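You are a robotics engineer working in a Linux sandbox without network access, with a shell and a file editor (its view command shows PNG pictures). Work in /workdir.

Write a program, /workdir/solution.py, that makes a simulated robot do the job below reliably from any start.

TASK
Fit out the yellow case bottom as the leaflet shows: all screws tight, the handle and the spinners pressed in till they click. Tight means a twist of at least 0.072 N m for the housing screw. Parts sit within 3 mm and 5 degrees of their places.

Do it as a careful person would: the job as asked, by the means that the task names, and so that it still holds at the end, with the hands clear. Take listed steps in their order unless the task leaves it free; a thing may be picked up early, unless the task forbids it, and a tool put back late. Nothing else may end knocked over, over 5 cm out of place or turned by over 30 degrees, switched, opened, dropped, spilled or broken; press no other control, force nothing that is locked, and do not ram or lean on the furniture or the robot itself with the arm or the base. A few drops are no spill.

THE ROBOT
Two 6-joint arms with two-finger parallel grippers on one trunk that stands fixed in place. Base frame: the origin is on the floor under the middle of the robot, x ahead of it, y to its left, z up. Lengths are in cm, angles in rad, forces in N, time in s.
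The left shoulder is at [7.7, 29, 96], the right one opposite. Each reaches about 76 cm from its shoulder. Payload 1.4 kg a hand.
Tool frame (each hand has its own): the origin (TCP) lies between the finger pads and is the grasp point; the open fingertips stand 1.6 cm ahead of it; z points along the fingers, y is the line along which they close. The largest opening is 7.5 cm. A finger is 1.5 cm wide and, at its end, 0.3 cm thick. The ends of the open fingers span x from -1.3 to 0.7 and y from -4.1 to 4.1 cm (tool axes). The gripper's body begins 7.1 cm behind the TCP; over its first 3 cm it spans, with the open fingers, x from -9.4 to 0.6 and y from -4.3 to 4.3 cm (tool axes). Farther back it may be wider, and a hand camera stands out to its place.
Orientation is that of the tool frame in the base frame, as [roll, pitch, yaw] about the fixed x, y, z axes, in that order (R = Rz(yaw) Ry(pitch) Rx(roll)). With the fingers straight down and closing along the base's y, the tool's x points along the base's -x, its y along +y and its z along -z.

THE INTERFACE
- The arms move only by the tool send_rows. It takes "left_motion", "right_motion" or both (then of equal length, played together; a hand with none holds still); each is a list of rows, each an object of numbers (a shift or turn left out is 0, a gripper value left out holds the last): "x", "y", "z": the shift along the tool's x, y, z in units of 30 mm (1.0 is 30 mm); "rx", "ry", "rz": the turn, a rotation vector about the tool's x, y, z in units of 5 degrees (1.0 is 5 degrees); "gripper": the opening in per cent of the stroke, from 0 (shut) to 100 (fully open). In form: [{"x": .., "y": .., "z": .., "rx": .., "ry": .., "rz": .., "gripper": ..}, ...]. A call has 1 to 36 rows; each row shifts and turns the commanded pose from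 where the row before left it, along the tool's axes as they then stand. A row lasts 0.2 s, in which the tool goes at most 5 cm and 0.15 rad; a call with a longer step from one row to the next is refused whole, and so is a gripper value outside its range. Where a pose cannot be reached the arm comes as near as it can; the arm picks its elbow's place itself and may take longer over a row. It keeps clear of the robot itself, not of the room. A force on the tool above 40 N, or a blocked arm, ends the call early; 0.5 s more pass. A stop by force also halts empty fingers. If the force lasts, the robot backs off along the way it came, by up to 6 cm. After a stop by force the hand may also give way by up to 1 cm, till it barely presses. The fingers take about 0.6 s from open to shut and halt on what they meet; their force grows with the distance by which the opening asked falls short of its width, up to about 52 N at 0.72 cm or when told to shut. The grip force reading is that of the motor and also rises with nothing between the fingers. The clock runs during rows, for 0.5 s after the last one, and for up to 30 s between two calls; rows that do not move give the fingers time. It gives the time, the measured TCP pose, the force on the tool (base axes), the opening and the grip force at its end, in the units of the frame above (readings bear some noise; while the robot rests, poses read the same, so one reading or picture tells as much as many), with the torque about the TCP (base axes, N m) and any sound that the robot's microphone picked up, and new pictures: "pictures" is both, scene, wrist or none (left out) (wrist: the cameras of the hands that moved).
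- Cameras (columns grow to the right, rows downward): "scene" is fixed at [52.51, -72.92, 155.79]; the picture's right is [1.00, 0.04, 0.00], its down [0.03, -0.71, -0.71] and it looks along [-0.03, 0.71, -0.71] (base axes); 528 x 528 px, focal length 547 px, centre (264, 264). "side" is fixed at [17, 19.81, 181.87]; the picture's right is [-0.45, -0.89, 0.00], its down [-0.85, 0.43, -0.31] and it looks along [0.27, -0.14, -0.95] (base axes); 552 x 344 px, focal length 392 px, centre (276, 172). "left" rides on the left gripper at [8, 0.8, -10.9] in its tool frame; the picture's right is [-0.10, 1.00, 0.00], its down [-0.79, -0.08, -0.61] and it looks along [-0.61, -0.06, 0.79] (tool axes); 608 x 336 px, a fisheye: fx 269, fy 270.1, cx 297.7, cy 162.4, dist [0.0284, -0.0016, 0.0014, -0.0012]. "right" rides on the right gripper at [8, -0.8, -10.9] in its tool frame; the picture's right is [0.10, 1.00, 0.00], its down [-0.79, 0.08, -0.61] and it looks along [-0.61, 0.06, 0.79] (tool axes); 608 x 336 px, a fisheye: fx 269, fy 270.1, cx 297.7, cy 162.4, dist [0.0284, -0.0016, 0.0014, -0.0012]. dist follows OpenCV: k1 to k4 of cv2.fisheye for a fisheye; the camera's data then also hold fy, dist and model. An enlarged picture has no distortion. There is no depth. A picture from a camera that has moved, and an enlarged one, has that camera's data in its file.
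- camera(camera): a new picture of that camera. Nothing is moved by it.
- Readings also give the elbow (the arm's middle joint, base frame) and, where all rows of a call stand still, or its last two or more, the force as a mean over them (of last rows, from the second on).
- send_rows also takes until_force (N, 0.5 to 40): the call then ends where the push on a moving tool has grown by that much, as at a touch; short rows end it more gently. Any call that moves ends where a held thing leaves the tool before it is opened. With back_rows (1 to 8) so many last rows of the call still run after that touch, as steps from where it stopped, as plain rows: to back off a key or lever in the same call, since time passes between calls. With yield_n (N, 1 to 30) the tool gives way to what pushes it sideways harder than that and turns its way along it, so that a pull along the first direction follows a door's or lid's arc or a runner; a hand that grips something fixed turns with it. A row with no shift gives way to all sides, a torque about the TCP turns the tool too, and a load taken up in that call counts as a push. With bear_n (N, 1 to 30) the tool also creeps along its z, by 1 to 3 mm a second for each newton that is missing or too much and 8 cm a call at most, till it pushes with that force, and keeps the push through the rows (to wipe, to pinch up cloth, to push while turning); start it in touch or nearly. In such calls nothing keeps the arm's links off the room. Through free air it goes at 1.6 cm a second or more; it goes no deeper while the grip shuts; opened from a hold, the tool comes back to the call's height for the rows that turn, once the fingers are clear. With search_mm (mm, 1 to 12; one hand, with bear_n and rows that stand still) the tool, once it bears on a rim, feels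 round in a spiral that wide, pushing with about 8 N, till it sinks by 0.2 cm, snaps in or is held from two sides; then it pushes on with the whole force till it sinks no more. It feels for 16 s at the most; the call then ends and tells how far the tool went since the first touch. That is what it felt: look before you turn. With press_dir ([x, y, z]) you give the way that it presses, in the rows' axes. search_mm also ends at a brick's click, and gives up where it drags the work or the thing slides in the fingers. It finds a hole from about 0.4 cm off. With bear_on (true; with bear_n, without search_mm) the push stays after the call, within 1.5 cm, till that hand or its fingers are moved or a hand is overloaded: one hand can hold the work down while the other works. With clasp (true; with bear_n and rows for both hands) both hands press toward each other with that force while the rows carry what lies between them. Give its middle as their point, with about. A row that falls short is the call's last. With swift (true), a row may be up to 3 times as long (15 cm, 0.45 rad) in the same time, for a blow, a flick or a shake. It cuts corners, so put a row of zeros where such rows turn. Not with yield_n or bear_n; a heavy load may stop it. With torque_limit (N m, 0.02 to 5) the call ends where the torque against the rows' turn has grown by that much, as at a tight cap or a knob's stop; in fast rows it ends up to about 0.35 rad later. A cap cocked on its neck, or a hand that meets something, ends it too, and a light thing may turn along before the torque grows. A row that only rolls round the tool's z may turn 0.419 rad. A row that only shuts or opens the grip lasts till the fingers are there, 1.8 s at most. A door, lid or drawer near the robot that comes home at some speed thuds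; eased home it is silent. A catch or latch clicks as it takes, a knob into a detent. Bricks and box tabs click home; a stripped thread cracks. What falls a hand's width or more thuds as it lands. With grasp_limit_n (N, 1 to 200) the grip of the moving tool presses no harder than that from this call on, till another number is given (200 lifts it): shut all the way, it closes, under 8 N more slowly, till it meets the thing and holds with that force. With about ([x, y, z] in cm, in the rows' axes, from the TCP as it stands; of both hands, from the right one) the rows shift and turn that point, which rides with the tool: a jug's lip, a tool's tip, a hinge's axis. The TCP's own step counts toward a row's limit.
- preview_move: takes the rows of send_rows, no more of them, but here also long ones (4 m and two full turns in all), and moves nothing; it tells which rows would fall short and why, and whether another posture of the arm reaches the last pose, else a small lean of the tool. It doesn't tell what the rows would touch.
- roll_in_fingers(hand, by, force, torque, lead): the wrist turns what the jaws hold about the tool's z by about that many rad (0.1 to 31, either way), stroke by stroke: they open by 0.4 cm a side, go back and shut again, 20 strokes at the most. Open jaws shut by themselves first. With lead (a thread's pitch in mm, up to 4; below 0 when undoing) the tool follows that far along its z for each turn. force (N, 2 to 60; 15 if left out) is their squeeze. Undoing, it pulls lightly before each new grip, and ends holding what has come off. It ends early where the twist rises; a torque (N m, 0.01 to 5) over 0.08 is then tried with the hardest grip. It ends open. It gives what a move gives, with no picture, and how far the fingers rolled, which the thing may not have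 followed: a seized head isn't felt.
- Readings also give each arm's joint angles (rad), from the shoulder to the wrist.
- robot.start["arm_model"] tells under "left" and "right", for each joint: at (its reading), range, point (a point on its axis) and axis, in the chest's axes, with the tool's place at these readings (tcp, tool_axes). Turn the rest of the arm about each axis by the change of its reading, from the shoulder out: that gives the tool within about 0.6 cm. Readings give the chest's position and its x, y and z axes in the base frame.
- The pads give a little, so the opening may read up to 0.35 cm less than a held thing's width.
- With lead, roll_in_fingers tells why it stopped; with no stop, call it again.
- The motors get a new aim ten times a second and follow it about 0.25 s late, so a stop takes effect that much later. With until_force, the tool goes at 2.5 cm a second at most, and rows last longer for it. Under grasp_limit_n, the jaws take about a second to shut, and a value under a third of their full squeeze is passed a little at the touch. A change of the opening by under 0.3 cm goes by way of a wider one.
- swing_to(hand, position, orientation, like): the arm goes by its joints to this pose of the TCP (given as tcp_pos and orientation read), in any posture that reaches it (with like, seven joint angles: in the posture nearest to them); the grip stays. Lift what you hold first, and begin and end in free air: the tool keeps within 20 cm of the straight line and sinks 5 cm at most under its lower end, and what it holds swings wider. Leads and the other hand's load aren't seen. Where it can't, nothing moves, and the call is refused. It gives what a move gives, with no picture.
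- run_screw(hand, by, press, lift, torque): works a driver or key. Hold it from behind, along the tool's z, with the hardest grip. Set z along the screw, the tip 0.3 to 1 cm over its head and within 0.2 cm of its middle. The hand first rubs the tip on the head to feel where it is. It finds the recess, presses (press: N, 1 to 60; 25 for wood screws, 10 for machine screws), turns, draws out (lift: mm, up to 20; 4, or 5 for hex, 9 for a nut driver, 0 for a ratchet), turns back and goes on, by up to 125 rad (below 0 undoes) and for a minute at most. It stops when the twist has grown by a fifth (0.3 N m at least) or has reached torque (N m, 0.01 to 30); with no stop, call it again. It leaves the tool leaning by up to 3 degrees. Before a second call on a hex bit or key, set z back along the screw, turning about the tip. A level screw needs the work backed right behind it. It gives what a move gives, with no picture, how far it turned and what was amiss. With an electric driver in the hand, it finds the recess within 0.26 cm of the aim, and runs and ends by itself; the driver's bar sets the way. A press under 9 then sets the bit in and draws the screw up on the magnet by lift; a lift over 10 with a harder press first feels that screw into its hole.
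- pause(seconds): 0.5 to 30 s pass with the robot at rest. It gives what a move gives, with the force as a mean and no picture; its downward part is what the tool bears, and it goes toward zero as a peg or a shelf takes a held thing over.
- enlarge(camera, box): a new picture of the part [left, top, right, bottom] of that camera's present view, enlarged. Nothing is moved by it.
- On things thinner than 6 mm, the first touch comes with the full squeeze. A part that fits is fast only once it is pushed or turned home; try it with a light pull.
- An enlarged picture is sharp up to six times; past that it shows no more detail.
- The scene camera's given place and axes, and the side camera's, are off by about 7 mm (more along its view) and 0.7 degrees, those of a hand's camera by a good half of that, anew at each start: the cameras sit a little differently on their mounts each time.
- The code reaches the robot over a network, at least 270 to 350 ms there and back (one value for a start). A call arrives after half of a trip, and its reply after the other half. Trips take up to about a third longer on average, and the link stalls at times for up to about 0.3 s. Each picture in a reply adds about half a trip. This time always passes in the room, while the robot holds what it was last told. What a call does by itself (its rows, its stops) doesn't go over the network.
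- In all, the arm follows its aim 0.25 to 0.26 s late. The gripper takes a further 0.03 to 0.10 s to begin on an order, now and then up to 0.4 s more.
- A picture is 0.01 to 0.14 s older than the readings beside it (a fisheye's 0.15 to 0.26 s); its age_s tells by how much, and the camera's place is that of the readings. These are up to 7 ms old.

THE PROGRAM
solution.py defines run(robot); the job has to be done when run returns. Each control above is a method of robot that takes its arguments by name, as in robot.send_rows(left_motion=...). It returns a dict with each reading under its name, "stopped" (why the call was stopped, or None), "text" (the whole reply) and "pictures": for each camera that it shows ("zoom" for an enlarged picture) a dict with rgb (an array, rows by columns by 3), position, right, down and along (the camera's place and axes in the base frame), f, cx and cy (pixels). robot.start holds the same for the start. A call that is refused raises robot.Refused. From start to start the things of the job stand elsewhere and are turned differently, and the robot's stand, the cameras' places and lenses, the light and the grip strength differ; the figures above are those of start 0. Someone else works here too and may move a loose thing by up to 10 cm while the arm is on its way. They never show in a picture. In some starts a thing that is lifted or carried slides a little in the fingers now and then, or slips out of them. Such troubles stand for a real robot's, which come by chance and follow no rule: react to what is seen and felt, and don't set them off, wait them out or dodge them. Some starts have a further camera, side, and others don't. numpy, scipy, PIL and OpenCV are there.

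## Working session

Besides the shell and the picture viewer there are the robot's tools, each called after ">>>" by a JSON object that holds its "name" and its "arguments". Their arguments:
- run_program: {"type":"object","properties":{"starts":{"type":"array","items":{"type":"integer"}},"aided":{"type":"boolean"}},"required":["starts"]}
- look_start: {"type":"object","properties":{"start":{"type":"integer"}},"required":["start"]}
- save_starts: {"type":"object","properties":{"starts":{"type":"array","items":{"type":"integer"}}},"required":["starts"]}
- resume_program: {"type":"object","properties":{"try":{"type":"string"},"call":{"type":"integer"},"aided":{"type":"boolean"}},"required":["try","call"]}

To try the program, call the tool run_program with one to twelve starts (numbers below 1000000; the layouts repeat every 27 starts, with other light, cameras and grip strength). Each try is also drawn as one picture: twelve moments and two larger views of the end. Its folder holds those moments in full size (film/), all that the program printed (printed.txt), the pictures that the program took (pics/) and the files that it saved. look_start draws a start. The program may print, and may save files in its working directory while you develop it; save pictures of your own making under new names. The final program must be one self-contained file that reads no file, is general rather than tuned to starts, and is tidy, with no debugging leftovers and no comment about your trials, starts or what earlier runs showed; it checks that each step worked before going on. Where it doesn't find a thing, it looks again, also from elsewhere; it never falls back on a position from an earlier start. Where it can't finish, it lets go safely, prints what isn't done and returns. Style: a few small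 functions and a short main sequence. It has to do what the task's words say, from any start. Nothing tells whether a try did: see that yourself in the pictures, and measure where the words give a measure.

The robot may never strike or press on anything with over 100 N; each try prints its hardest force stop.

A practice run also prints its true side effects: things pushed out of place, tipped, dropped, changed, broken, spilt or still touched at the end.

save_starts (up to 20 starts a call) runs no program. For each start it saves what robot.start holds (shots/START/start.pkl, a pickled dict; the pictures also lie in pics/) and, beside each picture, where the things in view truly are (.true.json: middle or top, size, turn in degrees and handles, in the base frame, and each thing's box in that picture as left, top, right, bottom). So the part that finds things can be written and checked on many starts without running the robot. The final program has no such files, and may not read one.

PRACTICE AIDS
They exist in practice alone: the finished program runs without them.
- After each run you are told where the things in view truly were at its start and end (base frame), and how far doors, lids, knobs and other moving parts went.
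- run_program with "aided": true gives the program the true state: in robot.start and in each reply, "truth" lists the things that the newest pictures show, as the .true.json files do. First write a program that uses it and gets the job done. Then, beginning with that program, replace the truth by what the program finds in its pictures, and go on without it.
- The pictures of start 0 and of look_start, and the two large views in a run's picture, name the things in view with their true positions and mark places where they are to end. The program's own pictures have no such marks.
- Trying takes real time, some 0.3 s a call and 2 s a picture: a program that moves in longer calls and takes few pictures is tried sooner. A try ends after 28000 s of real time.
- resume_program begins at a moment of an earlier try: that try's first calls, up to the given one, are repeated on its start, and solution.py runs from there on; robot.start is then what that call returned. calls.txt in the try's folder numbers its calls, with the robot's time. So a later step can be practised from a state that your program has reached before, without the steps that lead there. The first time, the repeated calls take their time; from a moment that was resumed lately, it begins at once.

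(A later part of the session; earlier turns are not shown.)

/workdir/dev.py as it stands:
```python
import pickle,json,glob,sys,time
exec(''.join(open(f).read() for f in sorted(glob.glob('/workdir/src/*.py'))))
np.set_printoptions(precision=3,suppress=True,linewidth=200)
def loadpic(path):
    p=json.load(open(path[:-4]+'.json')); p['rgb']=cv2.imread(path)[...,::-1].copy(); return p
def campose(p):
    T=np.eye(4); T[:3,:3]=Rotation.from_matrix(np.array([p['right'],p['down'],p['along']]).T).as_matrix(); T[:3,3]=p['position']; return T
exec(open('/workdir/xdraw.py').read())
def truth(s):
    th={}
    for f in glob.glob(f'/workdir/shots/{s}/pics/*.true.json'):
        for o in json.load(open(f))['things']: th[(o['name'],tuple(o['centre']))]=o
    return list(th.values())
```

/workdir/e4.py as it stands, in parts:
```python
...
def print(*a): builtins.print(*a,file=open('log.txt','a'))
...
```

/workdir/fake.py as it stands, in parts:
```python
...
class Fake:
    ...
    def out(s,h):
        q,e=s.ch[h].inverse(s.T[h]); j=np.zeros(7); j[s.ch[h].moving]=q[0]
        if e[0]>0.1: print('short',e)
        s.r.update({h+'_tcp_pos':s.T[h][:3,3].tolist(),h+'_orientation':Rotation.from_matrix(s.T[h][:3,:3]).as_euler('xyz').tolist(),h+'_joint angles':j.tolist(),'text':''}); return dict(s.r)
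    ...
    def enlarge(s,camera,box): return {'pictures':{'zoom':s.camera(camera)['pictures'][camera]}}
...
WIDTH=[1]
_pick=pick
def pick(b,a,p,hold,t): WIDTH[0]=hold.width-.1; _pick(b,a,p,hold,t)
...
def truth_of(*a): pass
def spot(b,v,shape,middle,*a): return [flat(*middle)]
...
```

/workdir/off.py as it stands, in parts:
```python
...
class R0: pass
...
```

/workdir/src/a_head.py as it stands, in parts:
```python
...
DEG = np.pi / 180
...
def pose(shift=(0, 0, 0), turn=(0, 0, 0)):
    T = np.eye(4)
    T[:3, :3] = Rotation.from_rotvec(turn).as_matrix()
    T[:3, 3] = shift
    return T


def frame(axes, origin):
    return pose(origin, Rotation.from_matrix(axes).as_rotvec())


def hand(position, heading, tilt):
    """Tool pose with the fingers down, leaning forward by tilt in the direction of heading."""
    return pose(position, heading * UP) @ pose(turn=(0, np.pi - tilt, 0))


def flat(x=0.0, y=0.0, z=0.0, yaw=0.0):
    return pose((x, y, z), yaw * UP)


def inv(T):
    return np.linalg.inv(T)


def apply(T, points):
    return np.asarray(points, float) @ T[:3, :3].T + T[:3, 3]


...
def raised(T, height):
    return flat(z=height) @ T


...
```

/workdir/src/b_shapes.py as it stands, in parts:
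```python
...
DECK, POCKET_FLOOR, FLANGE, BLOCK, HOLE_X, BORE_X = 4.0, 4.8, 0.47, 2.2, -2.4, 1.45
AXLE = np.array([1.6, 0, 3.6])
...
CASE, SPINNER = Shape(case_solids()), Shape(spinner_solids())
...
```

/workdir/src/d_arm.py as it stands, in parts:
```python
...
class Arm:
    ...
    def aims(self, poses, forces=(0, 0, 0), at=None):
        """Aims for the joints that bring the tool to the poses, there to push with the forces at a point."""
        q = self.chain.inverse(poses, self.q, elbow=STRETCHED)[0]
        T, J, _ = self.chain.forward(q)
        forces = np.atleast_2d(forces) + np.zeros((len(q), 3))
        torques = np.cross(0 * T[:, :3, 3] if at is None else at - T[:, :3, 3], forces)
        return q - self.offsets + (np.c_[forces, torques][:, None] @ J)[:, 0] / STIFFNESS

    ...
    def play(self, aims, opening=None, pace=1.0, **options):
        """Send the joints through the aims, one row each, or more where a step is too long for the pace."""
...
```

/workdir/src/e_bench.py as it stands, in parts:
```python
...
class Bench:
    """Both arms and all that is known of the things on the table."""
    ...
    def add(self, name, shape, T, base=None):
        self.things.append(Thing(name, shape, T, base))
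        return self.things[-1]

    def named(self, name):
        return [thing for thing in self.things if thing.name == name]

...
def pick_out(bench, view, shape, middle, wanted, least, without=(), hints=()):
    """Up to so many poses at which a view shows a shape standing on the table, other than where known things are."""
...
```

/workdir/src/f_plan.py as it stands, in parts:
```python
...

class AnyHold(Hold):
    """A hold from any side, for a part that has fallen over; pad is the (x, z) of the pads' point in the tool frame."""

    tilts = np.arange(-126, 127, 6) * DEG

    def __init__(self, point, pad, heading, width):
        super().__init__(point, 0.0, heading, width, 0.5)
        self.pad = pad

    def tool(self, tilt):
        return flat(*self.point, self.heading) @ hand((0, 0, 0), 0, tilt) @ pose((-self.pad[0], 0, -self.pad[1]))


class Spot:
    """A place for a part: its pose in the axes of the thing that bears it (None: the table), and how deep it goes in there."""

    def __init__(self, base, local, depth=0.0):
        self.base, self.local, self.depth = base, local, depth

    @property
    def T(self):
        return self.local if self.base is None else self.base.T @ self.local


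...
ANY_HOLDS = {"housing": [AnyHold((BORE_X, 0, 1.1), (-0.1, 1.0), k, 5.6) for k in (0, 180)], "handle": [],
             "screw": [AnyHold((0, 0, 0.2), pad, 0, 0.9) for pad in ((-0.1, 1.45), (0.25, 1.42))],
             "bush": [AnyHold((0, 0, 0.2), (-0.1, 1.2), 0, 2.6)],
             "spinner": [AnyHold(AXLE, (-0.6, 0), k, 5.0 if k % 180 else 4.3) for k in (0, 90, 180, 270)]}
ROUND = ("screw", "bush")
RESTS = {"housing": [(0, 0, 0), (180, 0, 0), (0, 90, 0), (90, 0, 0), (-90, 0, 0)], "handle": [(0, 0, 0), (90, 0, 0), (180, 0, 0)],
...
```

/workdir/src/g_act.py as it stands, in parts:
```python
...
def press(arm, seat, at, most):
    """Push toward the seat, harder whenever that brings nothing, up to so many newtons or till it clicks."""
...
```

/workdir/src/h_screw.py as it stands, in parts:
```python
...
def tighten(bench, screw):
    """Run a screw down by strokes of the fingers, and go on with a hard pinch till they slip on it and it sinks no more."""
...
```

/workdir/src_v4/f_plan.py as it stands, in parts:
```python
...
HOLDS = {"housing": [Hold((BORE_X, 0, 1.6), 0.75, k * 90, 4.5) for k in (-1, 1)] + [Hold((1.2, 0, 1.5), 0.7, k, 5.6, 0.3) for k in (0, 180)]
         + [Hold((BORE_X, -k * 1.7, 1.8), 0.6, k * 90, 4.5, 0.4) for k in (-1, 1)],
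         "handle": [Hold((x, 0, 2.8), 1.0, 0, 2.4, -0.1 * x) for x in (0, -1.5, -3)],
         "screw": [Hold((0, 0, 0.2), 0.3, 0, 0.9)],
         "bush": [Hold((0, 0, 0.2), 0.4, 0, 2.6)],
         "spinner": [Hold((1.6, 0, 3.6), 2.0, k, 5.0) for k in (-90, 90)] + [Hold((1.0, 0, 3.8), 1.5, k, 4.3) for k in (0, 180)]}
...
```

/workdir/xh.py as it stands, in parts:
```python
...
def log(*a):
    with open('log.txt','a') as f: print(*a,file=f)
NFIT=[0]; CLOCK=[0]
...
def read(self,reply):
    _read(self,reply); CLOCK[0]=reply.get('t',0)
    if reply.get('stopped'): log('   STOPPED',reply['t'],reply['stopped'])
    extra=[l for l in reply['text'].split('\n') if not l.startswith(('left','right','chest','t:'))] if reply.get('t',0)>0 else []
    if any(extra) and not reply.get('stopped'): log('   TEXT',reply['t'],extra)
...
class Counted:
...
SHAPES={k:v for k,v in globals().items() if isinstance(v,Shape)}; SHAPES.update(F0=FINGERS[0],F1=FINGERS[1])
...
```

```bash
cd /workdir && cat xh.py mk.sh e20.py e21.py fake.py t46.py; cat xdraw.py
```

```text
import pickle, time, os
np.set_printoptions(precision=2, suppress=True, linewidth=220)
def log(*a):
    with open('log.txt','a') as f: print(*a,file=f)
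NFIT=[0]; CLOCK=[0]
_best_fit=best_fit
def best_fit(views,shape,prior,spread,enough=0.8,tries=6):
    t=time.time(); r=_best_fit(views,shape,prior,spread,enough,tries); NFIT[0]+=1
    name=[k for k,v in globals().items() if v is shape]; d=gap(prior,r[0]); d[3:]/=DEG
    log('   fit%03d'%NFIT[0],name[0] if name else 'x','t=%.0f m=%.2f'%(CLOCK[0],r[1]),'d',d,'sd',np.sqrt(np.diag(r[2]))[:3],'%.1fs'%(time.time()-t))
    cv2.imwrite('fit%03d.jpg'%NFIT[0],draw(views[0],[(shape,r[0])],1 if views[0].dist is None else 1.5,True))
    v=views[0]; nm=lambda sh:[k for k,x in SHAPES.items() if x is sh][0] if any(x is sh for x in SHAPES.values()) else (sh.solids,sh.spacing)
    if shape is not None: pickle.dump(dict(pic={**v.raw,'rgb':cv2.imencode('.jpg',v.raw['rgb'],[1,97])[1]},cam=v.camera,others=[(nm(a),T) for a,T in v.others],shape=nm(shape),prior=prior,spread=spread,res=r,enough=enough),open('fit%03d.pkl'%NFIT[0],'wb'))
    return r
_vinit=View.__init__
def vinit(self,picture,*a):
    _vinit(self,picture,*a); self.raw=picture
View.__init__=vinit
_read=Arm.read
def read(self,reply):
    _read(self,reply); CLOCK[0]=reply.get('t',0)
    if reply.get('stopped'): log('   STOPPED',reply['t'],reply['stopped'])
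    extra=[l for l in reply['text'].split('\n') if not l.startswith(('left','right','chest','t:'))] if reply.get('t',0)>0 else []
    if any(extra) and not reply.get('stopped'): log('   TEXT',reply['t'],extra)
Arm.read=read
_picture=Arm.picture
def picture(self,*a):
    P=self.pose; p,c=_picture(self,*a); d=np.linalg.norm(gap(P,self.pose)[:3])
    if d>0.1: log('   MOVED since reading %.2f'%d,p.get('age_s'))
    return p,c
Arm.picture=picture
class Counted:
    def __init__(s,robot,n=0): s.r,s.n=robot,n; s.start=robot.start; s.Refused=robot.Refused
    def __getattr__(s,name):
        def call(*a,**k):
            s.n+=1; return getattr(s.r,name)(*a,**k)
        return call
SHAPES={k:v for k,v in globals().items() if isinstance(v,Shape)}; SHAPES.update(F0=FINGERS[0],F1=FINGERS[1])
def checkpoint(bench,tag,**extra):
    th=bench.things; ix=lambda t:None if t is None else th.index(t)
    d=dict(table=bench.table,things=[(t.name,[k for k,v in SHAPES.items() if v is t.shape][0],t.T,ix(t.base),{k:v for k,v in t.__dict__.items() if k not in('name','shape','T','base')}) for t in th],
           arms=[({k:v for k,v in a.__dict__.items() if k not in('robot','held','reply','chain','fisheye')},ix(a.held)) for a in bench.arms],n=bench.robot.n,extra=extra,nfit=NFIT[0],
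           start={k:(v if k!='pictures' else {c:{**p,'rgb':np.zeros((1,1,3),np.uint8),'shape':p['rgb'].shape} for c,p in v.items()}) for k,v in START[0].items() if k not in('text','truth')})
    pickle.dump(d,open(f'ck_{tag}.pkl','wb')); log('CHECKPOINT',tag,'call',bench.robot.n,'t',CLOCK[0])
START=[None]
def begin(robot):
    if 'CK' not in globals():
        START[0]=robot.start; return Bench(Counted(robot))
    import base64,zlib; d=pickle.loads(zlib.decompress(base64.b64decode(CK))); r=Counted(robot,d['n']); START[0]=r.start=d['start']
    for p in r.start['pictures'].values(): p['rgb']=np.zeros(p['shape'],np.uint8)
    r.start['text']=''; b=Bench(r); b.table=d['table']; NFIT[0]=d['nfit']
    for name,sh,T,base,rest in d['things']: b.add(name,SHAPES[sh],T).__dict__.update(rest)
    for t,row in zip(b.things,d['things']): t.base=None if row[3] is None else b.things[row[3]]
    for a,(dd,h) in zip(b.arms,d['arms']): a.__dict__.update(dd); a.held=None if h is None else b.things[h]
    return b
def tell_truth(bench,names):
    r=bench.robot.camera(camera='scene')
    for o in r.get('truth',[]):
        if any(n in o['name'] for n in names): log('   TRUTH',o['name'],o['centre'],o['yaw'],o['tilt'],o['foot_top_z'])
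def snap(bench,arm,pt,r,name):
    p,c=arm.picture(pt,r); cv2.imwrite(name+'.jpg',(255*(p['rgb'][::-1,::-1,::-1]/255.)**0.65).astype(np.uint8)); pickle.dump((p,c,arm.pose,arm.width),open(name+'.pkl','wb'))
DD=np.array([1,1,1,57.3,57.3,57.3])
def truth_of(bench,part,wide=False):
    r=bench.robot.camera(camera='scene')
    for o in r.get('truth',[]):
        d=np.linalg.norm(np.array(o['centre'][:2])-part.T[:2,3])
        if 'case' in o['name'] or (o['name'].endswith(part.name) and (wide or d<5)): log('   TRUTH',o['name'],o['centre'],o['yaw'],o['tilt'],o['foot_top_z'])
#!/bin/bash
# ./mk.sh eN.py [checkpoint.pkl]
cd /workdir; cat src/*.py xdraw.py xh.py $1 > solution.py
if [ -n "$2" ]; then python3 -c "
import base64,zlib,pickle,sys
b=open('$2','rb').read(); print('resume at call',pickle.loads(b)['n'],file=sys.stderr); print('CK=%r'%base64.b64encode(zlib.compress(b)))" >> solution.py; fi
python3 -m py_compile solution.py
import traceback
_find=find_again
def find_again(bench,thing):
    log('FIND',thing.name,thing.T[:3,3]); truth_of(bench,thing,True)
    try: _find(bench,thing); log('FOUND',thing.T[:3,3],yaw_of(thing.T)/DEG)
    except Trouble as e:
        log('NOT FOUND',e); truth_of(bench,thing,True)
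        if thing.name not in PRESS: raise
        bench.things.remove(thing)
def attempt(bench,name,goal):
    if not [p for p in bench.named(name) if not p.fitted]: return None
    try: return install(bench,name,goal)
    except Exception as e:
        log('GAVE UP',name,traceback.format_exc()[-400:])
        if any(a.held for a in bench.arms): raise
def run(robot):
    bench=begin(robot)
    try:
        if not bench.things:
            case=find_case(bench); calibrate(bench,case); survey(bench); checkpoint(bench,'survey')
        case=bench.named('case')[0]
        on=lambda base,name:([t for t in bench.named(name) if t.base is base and t.fitted]+[None])[0]
        H=[([h for h in bench.named('housing') if h.fitted and np.allclose(h.local[:3,3],POCKETS[k][:3,3])]+[None])[0] or attempt(bench,'housing',Spot(case,POCKETS[k],.4)) for k in (2,3,0,1)]; H=[h for h in H if h]
        for h in H:
            s=on(h,'screw') or attempt(bench,'screw',Spot(h,flat(HOLE_X,0,1.14),FLANGE))
            if s and not getattr(s,'tight',0):
                checkpoint(bench,f'tighten{bench.robot.n}')
                try: tighten(bench,s)
                except Trouble as e: log('GAVE UP tighten',e)
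                s.tight=1; truth_of(bench,s)
        on(case,'handle') or attempt(bench,'handle',Spot(case,flat(z=DECK),.9))
        B=[on(h,'bush') or attempt(bench,'bush',Spot(h,flat(BORE_X,0,BLOCK+.3),.9)) for h in H]
        for b in B:
            if b and not on(b,'spinner'): attempt(bench,'spinner',Spot(b,flat(z=.4),1.8))
        for arm in bench.arms: bench.park(arm)
        log('DONE')
    except Exception:
        log('CRASH',traceback.format_exc()); checkpoint(bench,'crash')
import traceback
MODE={(55.2,2.3):3,(54.7,2.1):3,(54.6,-0.3):0,(54.4,2.6):0}
def truths(bench): 
    return [bench.robot.camera(camera=c).get('truth',[]) for c in ('scene',)]
def drops(bench,rng):
    case=bench.named('case')[0]
    for i,name in enumerate(['screw','bush','spinner','housing','screw','bush','spinner','handle']):
        try:
            opts=[]
            for part in bench.named(name)[:3]:
                for (arm,hold,k),(c,T) in reaches(bench,name,part.T,3,[part]).items(): opts.append((c+abs(k-11)*0.1+rng.random()*0.3,part,arm,hold,k,T))
            _,part,arm,hold,k,T=min(opts,key=lambda o:o[0]); part.local=part.local@inv(part.T)@T if part.base else None; part.T=T
            origin=part.T.copy(); log('DROP',i,name)
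            pick(bench,arm,part,hold,TILTS[k])
            if i>=4 or rng.random()<0.3:
                to=apply(case.T,(rng.uniform(-12,12),rng.uniform(-7,0),0)); s=rng.uniform(0.2,1)
                T=nudged(arm.pose,np.r_[(to-part.T[:3,3])[:2]*s,5.5*min(1,2*s),0,0,0])
                if arm.chain.inverse(T,elbow=.6)[1][0]<.1: bench.travel(arm,T)
            part.T=arm.pose@arm.grip; arm.held=None; arm.play([arm.aim]*5,hold.opening+1)
        except Trouble as e:
            log('TROUBLE',e)
            if not arm.held: continue
            part.T=arm.pose@arm.grip; arm.held=None; arm.play([arm.aim]*5,hold.opening+1)
        try:
            at=np.r_[part.T[:2,3],bench.table+1]; bench.things.remove(part); arm.lift(3); pics=[]
            for dist,turn,rad in ((27,0,None),(20,0.6,9)):
                bench.travel(arm,bench.viewpoint(arm,at,dist,turn),WIDE)
                for r in ([None,11] if rad is None else [rad]):
                    p,c=arm.picture(at,r) if r else arm.picture()
                    pics.append((p,c,arm.pose,arm.width))
            tr=bench.robot.camera(camera=arm.side).get('truth',[])+truths(bench)[0]
            checkpoint(bench,f'drop{i}',name=name,at=part.T,origin=origin,pics=pics,truth=tr,side=arm.side)
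        except Trouble as e: log('TROUBLE',e)
def screws(bench,k):
    case=bench.named('case')[0]
    h=install(bench,'housing',Spot(case,POCKETS[k],.4)); s=install(bench,'screw',Spot(h,flat(HOLE_X,0,1.14),FLANGE))
    checkpoint(bench,f'tighten{bench.robot.n}')
    global turn_screw
    _turn=turn_screw; n=[0]
    def turn(arm,axis,angle,force,hard):
        n[0]+=1
        if n[0]==3:
            try:
                T=arm.pose; arm.glide(raised(T,0.45)); arm.set_fingers(0,10); T=arm.pose; log('SLIDE start',T[2,3]-axis[2],arm.width,arm.reply[arm.side+'_grip_force'])
                for F in (4,8,11,14,17,20):
                    arm.play([arm.aims(T,(0,0,-F),axis)[0]]*4); log('SLIDE',F,'dz %.2f'%(arm.pose[2,3]-T[2,3]),arm.force,arm.width,arm.reply[arm.side+'_grip_force'])
                arm.play([arm.aims(arm.pose)[0]]*3)
            except Trouble as e: log('SLIDE',e)
            return False
        if hard and n[0]%4==0: truth_of(bench,s)
        return _turn(arm,axis,angle,force,hard)
    turn_screw=turn
    tighten(bench,s); truth_of(bench,s)
def run(robot):
    bench=begin(robot); log(os.getcwd())
    c=[o for o in robot.start.get('truth',[dict(name='case',centre=[55.2,2.3] if os.environ.get('SC') else [1,1])]) if 'case' in o['name']][0]['centre']; key=(c[0],c[1]); log(key)
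    try:
        case=find_case(bench); calibrate(bench,case); survey(bench); checkpoint(bench,'survey')
        for h in bench.named('housing'):
            if np.linalg.norm(h.T[:2,3]-bench.left.chain.points[0][:2])>67 and key not in MODE:
                for o in bench.named('housing'): log('   housing',o.T[:2,3])
                try: draw_nearer(bench,bench.left,h); log('FOUND',h.T[:3,3],yaw_of(h.T)/DEG)
                except Trouble as e: log('TROUBLE',e)
                truth_of(bench,h,True)
        if key in MODE: screws(bench,MODE[key])
        else: drops(bench,np.random.default_rng(int(abs(c[0]*100+c[1]*1000))))
        log('DONE')
    except Exception:
        log('CRASH',traceback.format_exc())
# kinematic stand-in for the robot, to catch slips in the code before a run
import pickle,sys
exec(open('/workdir/solution.py').read())
class Fake:
    class Refused(Exception): pass
    def __init__(s,n):
        s.start=pickle.load(open(f'/workdir/shots/{n}/start.pkl','rb')); s.r=dict(s.start); s.ch={h:Chain(s.start,h) for h in('left','right')}
        s.T={h:frame(Rotation.from_euler('xyz',s.r[h+'_orientation']).as_matrix(),s.r[h+'_tcp_pos']) for h in s.ch}
    def out(s,h):
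        q,e=s.ch[h].inverse(s.T[h]); j=np.zeros(7); j[s.ch[h].moving]=q[0]
        if e[0]>0.1: print('short',e)
        s.r.update({h+'_tcp_pos':s.T[h][:3,3].tolist(),h+'_orientation':Rotation.from_matrix(s.T[h][:3,:3]).as_euler('xyz').tolist(),h+'_joint angles':j.tolist(),'text':''}); return dict(s.r)
    def swing_to(s,hand,position,orientation,like): s.T[hand]=frame(Rotation.from_euler('xyz',orientation).as_matrix(),position); print('swing',hand,np.array(position)); return s.out(hand)
    def send_rows(s,**k):
        h='left' if 'left_motion' in k else 'right'; zs=[]
        for r in k[h+'_motion']:
            assert np.linalg.norm([r['x'],r['y'],r['z']])*3<5 and np.linalg.norm([r['rx'],r['ry'],r['rz']])*5*DEG<.15
            s.T[h]=s.T[h]@pose(3*np.array([r['x'],r['y'],r['z']]),5*DEG*np.array([r['rx'],r['ry'],r['rz']])); zs.append(s.T[h][2,3])
            if 'gripper' in r: s.r[h+'_width']=r['gripper']*.075 or WIDTH[0]
        if 0: print('rows',h,len(zs),s.T[h][:3,3],'z %.1f..%.1f'%(min(zs),max(zs)),'tilt %.0f'%(np.arccos(-s.T[h][2,2])/DEG))
        return s.out(h)
    def camera(s,camera):
        if camera=='scene': return {}
        p=dict(s.start['pictures'][camera]); T0=frame(Rotation.from_euler('xyz',s.start[camera+'_orientation']).as_matrix(),s.start[camera+'_tcp_pos']); C=s.T[camera]@inv(T0)@camera_pose(p)
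        p.update(position=C[:3,3],right=C[:3,0],down=C[:3,1],along=C[:3,2]); return {'pictures':{camera:p}}
    def enlarge(s,camera,box): return {'pictures':{'zoom':s.camera(camera)['pictures'][camera]}}
_bf=best_fit
def best_fit(views,shape,prior,spread,enough=0.7,tries=5):
    return prior,0.9,loose(.02,.05)**2
WIDTH=[1]
_pick=pick
def pick(b,a,p,hold,t): WIDTH[0]=hold.width-.1; _pick(b,a,p,hold,t)
_ts=turn_screw
def turn_screw(*a): WIDTH[0]=.8; return _ts(*a)
_sight=sight
def sight(b,a,t,*r,**k):
    v=_sight(b,a,t,*r,**k)
    if t.name=='screw' and t.fitted: t.T=raised(t.T,-.35)
    return v
def snap(*a): pass
def truth_of(*a): pass
def spot(b,v,shape,middle,*a): return [flat(*middle)]
import sys as _s; _a=_s.argv; _s.argv=["x"]; _n=__name__; __name__="x"; _t=open("/workdir/t19.py").read(); exec(_t[_t.index("def true_bench"):_t.index("def free")]); _d=open("/workdir/dev.py").read(); exec("import glob,json\n"+_d[_d.index("def truth"):]); _s.argv=_a
def survey(b): b.things+=true_bench(int(sys.argv[1]))[0].things[1:]
os.chdir('/tmp'); run(Fake(int(sys.argv[1])))
# regrasp planner on random fallen poses
__name__='x'; exec(open('/workdir/off.py').read())
LOG=[]
def log(*a): LOG.append(' '.join(map(str,a)))
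def state(s,name):
    b=load_ck(f'runs/035_start{s}/ck_survey.pkl'); b.robot.start['pictures']['scene']=pickle.load(open(f'shots/{s}/start.pkl','rb'))['pictures']['scene']
    for t in b.things: t.__dict__.update(spot=None,taken=False,lost=False,stray=False)
    case=b.named('case')[0]
    def fit_(p,base,local): p.base,p.local,p.T,p.fitted=base,local,base.T@local,True
    order=['housing','screw','handle','bush','spinner']; n=order.index(name); H=b.named('housing'); B=b.named('bush')
    if n>0:
        for h,k in zip(H,(2,3,0,1)): fit_(h,case,POCKETS[k])
    if n>1:
        for p,h in zip(b.named('screw'),H): fit_(p,h,flat(HOLE_X,0,FLANGE))
    if n>2: fit_(b.named('handle')[0],case,flat(z=DECK))
    if n>3:
        for p,h in zip(B,H): fit_(p,h,flat(BORE_X,0,BLOCK))
    goals=[[Spot(case,POCKETS[k],.4) for k in (2,3,0,1)],[Spot(h,flat(HOLE_X,0,1.14),FLANGE) for h in H],[Spot(case,flat(z=DECK),.9)]*4,[Spot(h,flat(BORE_X,0,BLOCK+.3),.9) for h in H],[Spot(x,flat(z=.4),1.8) for x in B]][n]
    return b,goals
def chain(b,part,goal):
    for hop in range(6):
        part,arm,hold,tilt,spot,turn=plan(b,[part],goal)
        part.T=spot.T@turn; part.base=spot.base; part.local=inv(spot.base.T)@part.T if spot.base else None; part.stray=not spot.base
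        if spot is goal: return hop+1
    return 99
if len(sys.argv)>1:
  name=sys.argv[1]; rng=np.random.default_rng(int(sys.argv[3]) if len(sys.argv)>3 else 0); ok=0
  for i in range(int(sys.argv[2])):
    s=int(rng.choice([1,2,3,5,7,8,10,12,14,15,16])); b,goals=state(s,name); g=int(rng.integers(4)); part=b.named(name)[g%len(b.named(name))]; goal=goals[g]
    if name not in('housing','handle'):
        for p,gg in zip(b.named(name)[:g],goals): p.base,p.local,p.T,p.fitted=gg.base,gg.local,gg.T,True
    R=list(rests(part))
    while True:
        u=rng.choice([0,rng.random(),rng.random(),1]); xy=part.T[:2,3]*(1-u)+goal.T[:2,3]*u+rng.normal(0,2.5,2); k=int(rng.integers(len(R))) if name=='spinner' else int(rng.integers(2)) if name in ROUND else 0
        T=flat(*xy,95,rng.uniform(0,6.28))@R[k][0]; P=apply(T,part.shape.points[::3]); hs=np.arange(0,25,.02); c=b.clearance(P[None]-hs[:,None,None]*UP,[part]); T=raised(T,-hs[np.argmax(c<0)-1])
        low=apply(T,part.shape.points)[:,2].min(); under=b.clearance(np.r_[apply(T,(part.shape.low+part.shape.high)/2)[:2],low][None],[part])
        if under<.1 and low<b.table+7.1: break
    part.T,part.base,part.stray,part.taken=T,None,True,True; del LOG[:]; t=time.time()
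    try: n=chain(b,part,goal); ok+=n<99
    except Trouble as e: n='FAIL'
    print(i,s,'goal',g,'rest',k,'at',T[:3,3].round(1),'h %.1f'%(low-b.table),'in case',apply(inv(b.named('case')[0].T),T[:3,3])[:2].round(1),'axis',T[:3,2].round(1),'hops',n,'%.0fs'%(time.time()-t),flush=True)
    if len(sys.argv)>4:
        for l in LOG: print('      ',l)
  print('ok',ok)


def draw(view,items,scale=2,flip=False,crop=None):
    im=cv2.resize(np.clip(view.rgb*1.3,0,255).astype(np.uint8)[...,::-1],None,fx=scale,fy=scale,interpolation=cv2.INTER_CUBIC).copy()
    for (shape,T),col in zip(items,[(0,0,255),(0,255,0),(255,0,255),(255,255,0)]*15):
        try: o=Outline(view,shape,T,5000)
        except Exception: continue
        for u in view.project(apply(T,o.points)):
            c=np.round((u+0.5)*scale-0.5).astype(int); im[c[1]:c[1]+2,c[0]:c[0]+2]=col
    if crop: im=im[int(crop[1]*scale):int(crop[3]*scale),int(crop[0]*scale):int(crop[2]*scale)]
    return im[::-1,::-1].copy() if flip else im
def tile(ims,cols,out):
    h=max(i.shape[0] for i in ims); w=max(i.shape[1] for i in ims)
    M=np.zeros(((len(ims)+cols-1)//cols*h,cols*w,3),np.uint8)
    for k,i in enumerate(ims): M[k//cols*h:k//cols*h+i.shape[0],k%cols*w:k%cols*w+i.shape[1]]=i
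    cv2.imwrite(out,M)
```

```bash
cd /workdir && cat off.py && cat t45.py | head -50 && df -h /workdir | tail -1 && du -sh runs && ls runs | tail -30
```

```text
# offline replay helpers
exec(open('/workdir/dev.py').read())
def log(*a): print(*a)
SHAPES={k:v for k,v in globals().items() if isinstance(v,Shape)}
SHAPES.update(F0=FINGERS[0],F1=FINGERS[1])
def shape_of(x): return SHAPES[x] if isinstance(x,str) else Shape(*x)
def load_fit(path):
    d=pickle.load(open(path,'rb')); p=d['pic']; p['rgb']=cv2.imdecode(p['rgb'],1); d['view']=View(p,d['cam'],[(shape_of(a),T) for a,T in d['others']]); d['name']=d['shape'] if isinstance(d['shape'],str) else 'x'; d['shape']=shape_of(d['shape']); return d
class R0: pass
def load_ck(path):
    d=pickle.load(open(path,'rb')); r=R0(); r.start=d['start']
    for p in r.start['pictures'].values(): p['rgb']=np.zeros(p['shape'],np.uint8)
    r.start['text']=''; b=Bench(r); b.table=d['table']
    for name,sh,T,base,rest in d['things']: b.add(name,SHAPES[sh],T).__dict__.update(rest)
    for t,row in zip(b.things,d['things']): t.base=None if row[3] is None else b.things[row[3]]
    for a,(dd,h) in zip(b.arms,d['arms']): a.__dict__.update(dd); a.held=None if h is None else b.things[h]
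    return b
DD=np.array([1,1,1,57.3,57.3,57.3])
# finder + planner on the stored drops
__name__='x'; exec(open('/workdir/off.py').read())
_t=open('/workdir/t42.py').read(); exec(_t[_t.index('def samples'):_t.index('def whole')])
def snap(*a): pass
ims=[]
for tag,b,d in samples(sys.argv[1:]):
    b.robot.start['pictures']['scene']=pickle.load(open('shots/%s/start.pkl'%tag.split('/')[0],'rb'))['pictures']['scene']
    for t in b.things: t.__dict__.update(spot=None,taken=False,lost=False,stray=False)
    name=d['name']; part=b.add(name,SHAPES[name.upper()],d['at']); part.lost=True
    views=[mkview(d['pics'][2]),mkview(d['pics'][1])]; v=views[1]; b.look=lambda *a:views.pop(); b.travel=lambda *a:0
    seats=[s for s in stands(b,part,True) if s.depth]
    t=time.time(); print(tag,name); score,T=search(b,b.left,part,np.r_[part.T[:2,3],b.table+2],0,seats); note_found(b,part,T,seats); t1=time.time()-t
    tr=[o for o in d['truth'] if o['name'].endswith(name)]; c=apply(T,(part.shape.low+part.shape.high)/2)
    o=min(tr,key=lambda o:np.linalg.norm(c-o['centre'])) if tr else None
    print('  score %.2f'%score,'lean %.0f'%(np.arccos(T[2,2])/DEG),c,'truth',o and (o['centre'],o['tilt']),'in',part.base and part.base.name,'%.0fs'%t1)
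    F=T; c=v.project(c); h=40 if name=='screw' else 60 if name=='bush' else 150; c=np.clip(c,h,608-h)
    ims.append(cv2.putText(cv2.resize(draw(v,[(part.shape,F)],3 if h<100 else 1,True,(c[0]-h,c[1]-h,c[0]+h,c[1]+h)),(200,200)),tag,(3,15),0,.5,(0,0,255),2))
    pickle.dump((part.T,score),open('/tmp/found_%s.pkl'%tag.replace('/','_'),'wb'))
tile(ims,7,'pics/m_%s.png'%sys.argv[1])
/dev/vda        252G  3.7G   78G   5% /
2.2G	runs
021_start13
022_start13
023_start13
024_start13
025_start13
026_start13
027_start13
028_start13
029_start13
030_start13
031_start13
032_start13
033_start0
033_start13
033_start2
033_start4
033_start7
033_start9
034_start2
035_start1
035_start10
035_start12
035_start14
035_start15
035_start16
035_start2
035_start3
035_start5
035_start7
035_start8
```

```bash
cd /workdir && cat > /tmp/edit.py <<'EOF'
import re
s=open('xh.py').read()
a=s.index('def checkpoint'); b=s.index('def tell_truth')
new='''HOLDLIST=[h for d in (HOLDS,ANY_HOLDS) for l in d.values() for h in l]
def checkpoint(bench,tag,**extra):
    th=bench.things; ix=lambda t:None if t is None else th.index(t)
    sp=lambda p:p and (ix(p.base),p.local,p.depth)
    d=dict(table=bench.table,setbacks=bench.setbacks,things=[(t.name,[k for k,v in SHAPES.items() if v is t.shape][0],t.T,ix(t.base),{k:(sp(v) if k=='spot' else v) for k,v in t.__dict__.items() if k not in('name','shape','T','base')}) for t in th],
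           arms=[({k:(v and HOLDLIST.index(v)+1 if k=='hold' else v) for k,v in a.__dict__.items() if k not in('robot','held','reply','chain','fisheye')},ix(a.held)) for a in bench.arms],n=bench.robot.n,extra=extra,nfit=NFIT[0],
           start={k:(v if k!='pictures' else {c:{**p,'rgb':cv2.imencode('.jpg',p['rgb'],[1,80])[1] if c=='scene' else None,'shape':p['rgb'].shape} for c,p in v.items()}) for k,v in START[0].items() if k not in('text','truth')})
    pickle.dump(d,open(f'ck_{tag}.pkl','wb')); log('CHECKPOINT',tag,'call',bench.robot.n,'t',CLOCK[0])
START=[None]
def restore(d,r):
    r.start=d['start']
    for p in r.start['pictures'].values(): p['rgb']=np.zeros(p['shape'],np.uint8) if p['rgb'] is None or p['rgb'].ndim==3 else cv2.imdecode(p['rgb'],1)
    r.start['text']=''; b=Bench(r); b.table=d['table']; b.setbacks=d.get('setbacks',0)
    for name,sh,T,base,rest in d['things']: b.add(name,SHAPES[sh],T).__dict__.update(rest)
    at=lambda i:None if i is None else b.things[i]
    for t,row in zip(b.things,d['things']): t.base=at(row[3]); t.spot=t.spot and Spot(at(t.spot[0]),*t.spot[1:])
    for a,(dd,h) in zip(b.arms,d['arms']): a.__dict__.update(dd); a.held=at(h); a.hold=a.hold and HOLDLIST[a.hold-1]
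    return b
def begin(robot):
    if 'CK' not in globals():
        START[0]=robot.start; return Bench(Counted(robot))
    import base64,zlib; d=pickle.loads(zlib.decompress(base64.b64decode(CK))); r=Counted(robot,d['n']); START[0]=d['start']; NFIT[0]=d['nfit']
    return restore(d,r)
'''
s=s[:a]+new+s[b:]
open('xh.py','w').write(s)
s=open('off.py').read()
a=s.index('def load_ck'); b=s.index('DD=')
s=s[:a]+'''HOLDLIST=[h for d in (HOLDS,ANY_HOLDS) for l in d.values() for h in l]
_x=open('/workdir/xh.py').read(); exec(_x[_x.index('def restore'):_x.index('def begin')])
def load_ck(path):
    d=pickle.load(open(path,'rb')); b=restore(d,R0()); b.extra=d.get('extra'); return b
'''+s[b:]
open('off.py','w').write(s)
EOF
python3 /tmp/edit.py
cat > e22.py <<'EOF'
import traceback
_install=install; _bearings=get_bearings
def get_bearings(bench):
    if bench.things: return bench.things[0]
    case=_bearings(bench); checkpoint(bench,'survey'); return case
def install(bench,name,goal,finish=None):
    for part in bench.named(name):
        if part.spot and part.spot.base is goal.base and np.allclose(part.spot.local,goal.local):
            part.spot=goal
            if part.fitted and (not finish or getattr(part,'done',0)): return part
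    log('INSTALL',name,'t',CLOCK[0])
    part=_install(bench,name,goal,finish); part.done=1; part.spot=goal
    log('INSTALLED',name,'t',CLOCK[0],'setbacks',bench.setbacks); truth_of(bench,part)
    return part
_run=run; _Bench=Bench
def run(robot):
    global Bench
    bench=begin(robot); Bench=lambda robot:bench
    try: _run(bench.robot); log('END',CLOCK[0])
    except Exception:
        log('CRASH',traceback.format_exc()); print(traceback.format_exc()[-600:]); checkpoint(bench,'crash')
EOF
cat > /tmp/edit2.py <<'EOF'
s=open('fake.py').read()
s=s.replace("if camera=='scene': return {}","if camera=='scene': return {'pictures':s.start['pictures']}")
s=s.replace("def spot(b,v,shape,middle,*a): return [flat(*middle)]","def pick_out(b,v,shape,middle,*a): return [flat(*middle)]")
s=s.replace("    def enlarge(","    def pause(s,seconds): return s.out('left')\n    def enlarge(")
s=s.replace("    if t.name=='screw' and t.fitted: t.T=raised(t.T,-.35)\n","    if t.name=='screw' and t.base.name=='housing' and t.spot and t.spot.local is not None and INT[0]: t.T=t.base.T@flat(HOLE_X,0,max(FLANGE,t.local[2,3]-.35))\n")
s=s.replace("WIDTH=[1]\n","WIDTH=[1]; INT=[0]\n_ti=tighten\ndef tighten(*a):\n    INT[0]=1; _ti(*a); INT[0]=0\n")
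s=s.replace("def pick(b,a,p,hold,t): WIDTH[0]=hold.width-.1; _pick(b,a,p,hold,t)","def pick(b,a,p,hold,t): WIDTH[0]=hold.width-.1; _pick(b,a,p,hold,t)\n_press=press\ndef press(arm,seat,at,most): arm.play([arm.aims(seat)[0]]*2)")
open('fake.py','w').write(s)
EOF
python3 /tmp/edit2.py; ./mk.sh e22.py; rm -f /tmp/log.txt; export OMP_NUM_THREADS=1; time python3 fake.py 2 2>&1 | grep -v ^swing | tail -20; grep -E "INSTALL|TROUBLE|CRASH|END|plan" /tmp/log.txt | cut -c1-200 | tail -70
```

```text
short [1.55]
short [1.5]
Done: housings, screws, handle, bushes and spinners are fitted.
INSTALL housing t 0.0
plan housing [51.7 39.4 74. ] -> [62.97 15.3  78.8 ] case goal left Hold tilt 33 tool z [ 0.54  0.04 -0.84] [ 0.54  0.   -0.84] incline 0.00 cost 1.90
INSTALLED housing t 0.0 setbacks 0
INSTALL housing t 0.0
plan housing [50.7 28.7 74. ] -> [50.57 15.27 78.8 ] case goal left Hold tilt 12 tool z [-0.01  0.21 -0.98] [ 0.   -0.21 -0.98] incline 0.00 cost 2.40
INSTALLED housing t 0.0 setbacks 0
INSTALL housing t 0.0
plan housing [64.1 30.8 74. ] -> [51.3   3.47 78.  ] case  left Hold tilt 30 tool z [ 0.49 -0.1  -0.87] [ 0.5   0.   -0.87] incline 0.00 cost 4.20
plan housing [51.    3.68 78.  ] -> [63.03 -8.3  78.8 ] case goal right Hold tilt 36 tool z [ 0.59  0.   -0.81] [ 0.59  0.   -0.81] incline 0.00 cost 2.29
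INSTALLED housing t 0.0 setbacks 0
INSTALL housing t 0.0
plan housing [66.83 34.65 74.  ] -> [50.63 -8.33 78.8 ] case goal left Hold tilt 42 tool z [ 0.67 -0.   -0.74] [ 0.   -0.67 -0.74] incline 0.00 cost 3.53
INSTALLED housing t 0.0 setbacks 0
INSTALL screw t 0.0
plan screw [ 36.9  -19.1   75.55] -> [62.98 12.9  79.94] housing goal left Hold tilt 33 tool z [ 0.35 -0.42 -0.84] [ 0.54 -0.09 -0.84] incline 0.00 cost 2.18
INSTALLED screw t 0.0 setbacks 0
INSTALL screw t 0.0
plan screw [ 36.9  -23.1   75.55] -> [50.58 12.87 79.94] housing goal left Hold tilt 36 tool z [ 0.38 -0.45 -0.81] [ 0.58 -0.1  -0.81] incline 0.00 cost 2.19
INSTALLED screw t 0.0 setbacks 0
INSTALL screw t 0.0
plan screw [ 36.9  -27.1   75.55] -> [63.03 -5.9  79.94] housing goal right Hold tilt 39 tool z [ 0.62 -0.11 -0.78] [ 0.62  0.11 -0.78] incline 0.00 cost 2.38
INSTALLED screw t 0.0 setbacks 0
INSTALL screw t 0.0
plan screw [ 36.9  -31.1   75.55] -> [50.63 -5.93 79.94] housing goal right Hold tilt 21 tool z [ 0.35 -0.06 -0.93] [ 0.31  0.18 -0.93] incline 0.00 cost 1.53
INSTALLED screw t 0.0 setbacks 0
INSTALL handle t 0.0
plan handle [39.9 27.6 74. ] -> [56.8   3.49 78.  ] case goal left Hold tilt 45 tool z [ 0.31  0.64 -0.71] [ 0.   -0.71 -0.71] incline 0.00 cost 3.46
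INSTALLED handle t 0.0 setbacks 0
INSTALL bush t 0.0
plan bush [ 45.83 -21.5   75.6 ] -> [62.97 16.75 81.3 ] housing goal left Hold tilt 42 tool z [ 0.41 -0.53 -0.74] [ 0.66 -0.11 -0.74] incline 0.00 cost 3.19
INSTALLED bush t 0.0 setbacks 0
INSTALL bush t 0.0
plan bush [ 46.   -17.51  75.6 ] -> [50.57 16.72 81.3 ] housing goal left Hold tilt 36 tool z [ 0.36 -0.47 -0.81] [ 0.58 -0.1  -0.81] incline 0.00 cost 3.09
INSTALLED bush t 0.0 setbacks 0
INSTALL bush t 0.0
plan bush [ 45.5  -29.49  75.6 ] -> [63.03 -9.75 81.3 ] housing goal right Hold tilt 36 tool z [ 0.58  0.08 -0.81] [ 0.58  0.1  -0.81] incline 0.00 cost 2.44
INSTALLED bush t 0.0 setbacks 0
INSTALL bush t 0.0
plan bush [ 45.67 -25.5   75.6 ] -> [50.63 -9.78 81.3 ] housing goal right Hold tilt 24 tool z [ 0.4   0.05 -0.91] [ 0.35  0.2  -0.91] incline 0.00 cost 1.51
INSTALLED bush t 0.0 setbacks 0
INSTALL spinner t 0.0
plan spinner [ 54.97 -37.03  76.25] -> [50.63 -9.78 81.7 ] bush  right Hold tilt 24 tool z [ 0.41 -0.02 -0.91] [ 0.35  0.2  -0.91] incline 0.03 cost 4.42
plan spinner [50.63 -9.78 81.7 ] -> [62.97 16.75 81.4 ] bush goal left Hold tilt 42 tool z [ 0.34 -0.58 -0.74] [ 0.66 -0.11 -0.74] incline 0.00 cost 2.62
INSTALLED spinner t 0.0 setbacks 0
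INSTALL spinner t 0.0
plan spinner [ 56.07 -28.1   76.25] -> [50.63 -9.78 81.7 ] bush  right Hold tilt 24 tool z [ 0.41 -0.02 -0.91] [ 0.35  0.2  -0.91] incline 0.03 cost 4.15
plan spinner [50.63 -9.78 81.7 ] -> [50.57 16.72 81.4 ] bush goal left Hold tilt 39 tool z [ 0.32 -0.54 -0.78] [ 0.62 -0.11 -0.78] incline 0.00 cost 2.44
INSTALLED spinner t 0.0 setbacks 0
INSTALL spinner t 0.0
plan spinner [ 63.91 -38.12  76.25] -> [50.63 -9.78 81.7 ] bush  right Hold tilt 33 tool z [ 0.54 -0.04 -0.84] [ 0.27  0.47 -0.84] incline 0.03 cost 4.85
plan spinner [50.63 -9.78 81.7 ] -> [63.03 -9.75 81.4 ] bush goal right Hold tilt 42 tool z [ 0.58 -0.33 -0.74] [ 0.66  0.12 -0.74] incline 0.00 cost 2.60
INSTALLED spinner t 0.0 setbacks 0
INSTALL spinner t 0.0
plan spinner [ 65.   -29.19  76.25] -> [50.63 -9.78 81.7 ] bush  right Hold tilt 33 tool z [ 0.54 -0.04 -0.84] [ 0.27  0.47 -0.84] incline 0.03 cost 3.91
plan spinner [50.63 -9.78 81.7 ] -> [50.63 -9.78 81.4 ] bush goal right Hold tilt 27 tool z [ 0.39 -0.23 -0.89] [ 0.39  0.23 -0.89] incline 0.00 cost 1.77
INSTALLED spinner t 0.0 setbacks 0
END 0.0
real	1m52.470s
user	1m48.605s
sys	0m3.877s
```

```bash
cd /workdir && export OMP_NUM_THREADS=1; (timeout 280 python3 t46.py bush 16 > /tmp/o_bush.txt 2>&1; timeout 200 python3 t46.py housing 8 > /tmp/o_housing.txt 2>&1) & (export OMP_NUM_THREADS=1; timeout 480 python3 t46.py spinner 16 > /tmp/o_spinner.txt 2>&1); wait; cat /tmp/o_bush.txt /tmp/o_housing.txt /tmp/o_spinner.txt
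```

```text
0 15 goal 2 rest 0 at [ 46.3 -34.1  76.4] h 1.2 in case [32.7 -7.3] axis [0. 0. 1.] hops 1 3s
1 16 goal 2 rest 1 at [ 44.1 -27.6  76.5] h 1.2 in case [29.7 -9.9] axis [-0.8  0.4  0.4] hops 2 4s
2 7 goal 0 rest 1 at [61.1  6.7 79.5] h 4.0 in case [-0.5  3.9] axis [ 0.9 -0.   0.4] hops 2 5s
3 14 goal 3 rest 1 at [ 49.1 -12.6  82.3] h 7.0 in case [13.9 -6.8] axis [-0.2 -0.9  0.4] hops 1 3s
4 15 goal 2 rest 1 at [ 55.7 -21.7  75.2] h 0.0 in case [20.   1.6] axis [-0.8 -0.4  0.4] hops FAIL 3s
5 3 goal 1 rest 0 at [46.5 18.  79.1] h 4.0 in case [-17.   -6.6] axis [0. 0. 1.] hops 1 3s
6 1 goal 0 rest 0 at [60.4  9.3 80.7] h 5.3 in case [-9.   3.3] axis [0. 0. 1.] hops 1 3s
7 10 goal 0 rest 0 at [ 47.9 -37.8  75.2] h 0.0 in case [ 38.8 -10.8] axis [0. 0. 1.] hops 2 4s
8 15 goal 0 rest 0 at [59.8  6.9 80.5] h 5.3 in case [-8.8  4.7] axis [0. 0. 1.] hops 1 3s
9 7 goal 2 rest 0 at [ 63.7 -14.1  75.5] h 0.0 in case [20.3  7. ] axis [0. 0. 1.] hops 1 3s
10 16 goal 2 rest 0 at [ 41.6 -28.2  75.3] h 0.0 in case [ 30.3 -12.4] axis [0. 0. 1.] hops 1 3s
11 14 goal 3 rest 0 at [ 51.6 -22.   75.3] h 0.0 in case [23.5 -4.9] axis [0. 0. 1.] hops 1 3s
12 12 goal 1 rest 1 at [ 47.2 -29.   76.3] h 1.2 in case [30.6 -7. ] axis [ 0.8 -0.5  0.4] hops 2 6s
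13 16 goal 0 rest 1 at [60.6 13.3 82.3] h 7.0 in case [-11.4   6.2] axis [0.8 0.4 0.4] hops 2 5s
14 3 goal 2 rest 1 at [ 57.8 -20.   75.1] h -0.0 in case [22.   0.6] axis [0.9 0.3 0.4] hops FAIL 3s
15 8 goal 1 rest 1 at [ 41.8 -22.   75.3] h -0.0 in case [ 22.  -15.3] axis [-0.4  0.8  0.4] hops 1 3s
ok 14
0 15 goal 2 rest 0 at [60.3 26.6 74. ] h 0.0 in case [-28.4   4.4] axis [0. 0. 1.] hops 2 9s
1 1 goal 3 rest 0 at [75.4 31.3 74.2] h 0.0 in case [-31.5  17.4] axis [0. 0. 1.] hops FAIL 8s
2 3 goal 2 rest 0 at [56.4 37.2 73.9] h 0.0 in case [-34.9   5.4] axis [0. 0. 1.] hops 2 9s
3 16 goal 2 rest 0 at [59.7 17.7 79.3] h 5.2 in case [-15.7   5.2] axis [0. 0. 1.] hops 2 9s
4 1 goal 0 rest 0 at [61.2 16.1 79.4] h 5.2 in case [-15.8   3.8] axis [0. 0. 1.] hops 1 8s
5 3 goal 2 rest 0 at [49.8 38.7 73.9] h 0.0 in case [-37.1  -1.1] axis [0. 0. 1.] hops 2 9s
6 16 goal 0 rest 0 at [60.  17.7 79.3] h 5.2 in case [-15.8   5.5] axis [0. 0. 1.] hops 2 10s
7 5 goal 0 rest 0 at [49.6 27.7 74.1] h 0.0 in case [-26.3  -5.5] axis [0. 0. 1.] hops 1 7s
ok 7
0 15 goal 2 rest 0 at [ 55.8 -33.2  77.7] h 2.2 in case [31.5  2.2] axis [-0.6 -0.5  0.6] hops 2 11s
1 16 goal 2 rest 3 at [ 56.7 -30.6  78.5] h 2.2 in case [32.6  2.8] axis [-0.2  1.   0. ] hops 2 11s
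2 14 goal 2 rest 2 at [ 54.5 -34.   78.5] h 2.2 in case [35.6 -2.9] axis [ 0.2 -1.   0. ] hops 3 20s
3 1 goal 0 rest 2 at [60.2  0.6 80.3] h 4.0 in case [-0.3  3.3] axis [-0.1 -1.   0. ] hops FAIL 12s
4 7 goal 2 rest 1 at [ 58.6 -14.5  75.8] h 0.0 in case [20.7  1.8] axis [ 1.   0.2 -0.2] hops FAIL 9s
5 7 goal 1 rest 1 at [ 64.1 -28.   78. ] h 2.2 in case [34.1  7.7] axis [-0.9  0.4 -0.2] hops 3 22s
6 7 goal 1 rest 3 at [ 67.5 -31.3  78.7] h 2.2 in case [37.4 11.1] axis [-0.8  0.6  0. ] hops 3 15s
7 8 goal 3 rest 1 at [ 62.9 -32.8  77.8] h 2.2 in case [32.2  6.1] axis [-0.9  0.5 -0.2] hops 1 10s
8 16 goal 1 rest 3 at [ 62.1 -24.   78.5] h 2.2 in case [25.9  8.1] axis [ 0.7 -0.8  0. ] hops 3 22s
9 8 goal 0 rest 3 at [ 52.3 -30.5  78.5] h 2.2 in case [30.2 -4.6] axis [-0.4  0.9  0. ] hops 3 15s
10 8 goal 3 rest 0 at [ 63.1 -31.6  77.8] h 2.2 in case [31.   6.3] axis [-0.7 -0.3  0.6] hops 1 9s
11 14 goal 3 rest 1 at [ 61.4 -23.2  75.6] h 0.0 in case [25.3  4.7] axis [-1.   0.3 -0.2] hops 1 8s
12 12 goal 1 rest 3 at [ 64.2 -31.3  78.3] h 2.2 in case [31.6 10.1] axis [0.5 0.8 0. ] hops FAIL 10s
13 16 goal 0 rest 1 at [ 50.1 -25.2  75.6] h 0.0 in case [27.2 -4. ] axis [-0.2  1.  -0.2] hops 4 26s
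14 1 goal 1 rest 3 at [48.4  4.5 80.3] h 4.0 in case [-3.8 -8.6] axis [ 0.9 -0.5  0. ] hops 3 21s
15 1 goal 2 rest 0 at [ 52.4 -21.   75.7] h 0.0 in case [21.6 -3.6] axis [0.8 0.  0.6] hops 2 11s
ok 13
```

```bash
cd /workdir && cat > /tmp/edit.py <<'EOF'
s=open('src/f_plan.py').read()
a=s.index('class AnyHold'); b=s.index('class Spot')
s=s[:a]+'''class AnyHold(Hold):
    """A hold from any side, for a part that has fallen over; pad is the (x, z) of the pads' point in the tool frame."""

    tilts = np.arange(-126, 127, 6) * DEG

    def __init__(self, point, pad, heading, width, slant=0):
        super().__init__(point, 0.0, heading, width, 0.5 + bool(slant))
        self.pad, self.slant = pad, slant * DEG

    def tool(self, tilt):
        return pose(self.point, (0, self.slant, 0)) @ hand((0, 0, 0), self.heading, tilt) @ pose((-self.pad[0], 0, -self.pad[1]))


'''+s[b:]
s=s.replace('''for pad in ((-0.1, 1.45), (0.25, 1.42))],''','''for pad in ((-0.1, 1.45), (0.25, 1.42))] + [AnyHold((0, 0, -0.34), (0, 1.45), 90, 1.6, 90)],''')
s=s.replace('''[AnyHold((0, 0, 0.2), (-0.1, 1.2), 0, 2.6)],''','''[AnyHold((0, 0, 0.2), (-0.1, 1.2), 0, 2.6), AnyHold((0, 0, -0.4), (-0.1, 1.2), 90, 1.6, 90)],''')
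s=s.replace('''for k in (0, 90, 180, 270)]}''','''for k in (0, 90, 180, 270)]
             + [AnyHold(AXLE, (-0.6, 0), k, 5.0, slant) for k in (90, 270) for slant in (-35, 60)]}''')
open('src/f_plan.py','w').write(s)
EOF
python3 /tmp/edit.py; python3 - <<'EOF'
__name__='x'; exec(open('/workdir/off.py').read())
# does the slanted closing axis clear fork / collar?
for sl in (-60,-45,-35,35,45,60,75):
    h=AnyHold(AXLE,(-0.6,0),90,5.0,sl); P=apply(inv(h.tool(0)),SPINNER.points); 
    near=np.abs(P[:,0]+.6)<1.5
    print(sl,h.tool(0)[:3,1].round(2),P[:,1].min().round(2),P[:,1].max().round(2), P[near,1].min().round(2),P[near,1].max().round(2))
EOF
```

```text
-60 [-0.5   0.   -0.87] -2.49 5.69 -2.49 5.69
-45 [-0.71  0.   -0.71] -2.48 5.25 -2.48 5.25
-35 [-0.82  0.   -0.57] -2.5 4.75 -2.5 4.75
35 [-0.82  0.    0.57] -2.5 2.5 -2.5 2.5
45 [-0.71  0.    0.71] -2.98 2.48 -2.98 2.48
60 [-0.5   0.    0.87] -4.09 2.49 -4.09 2.49
75 [-0.26  0.    0.97] -4.91 2.5 -4.91 2.5
```

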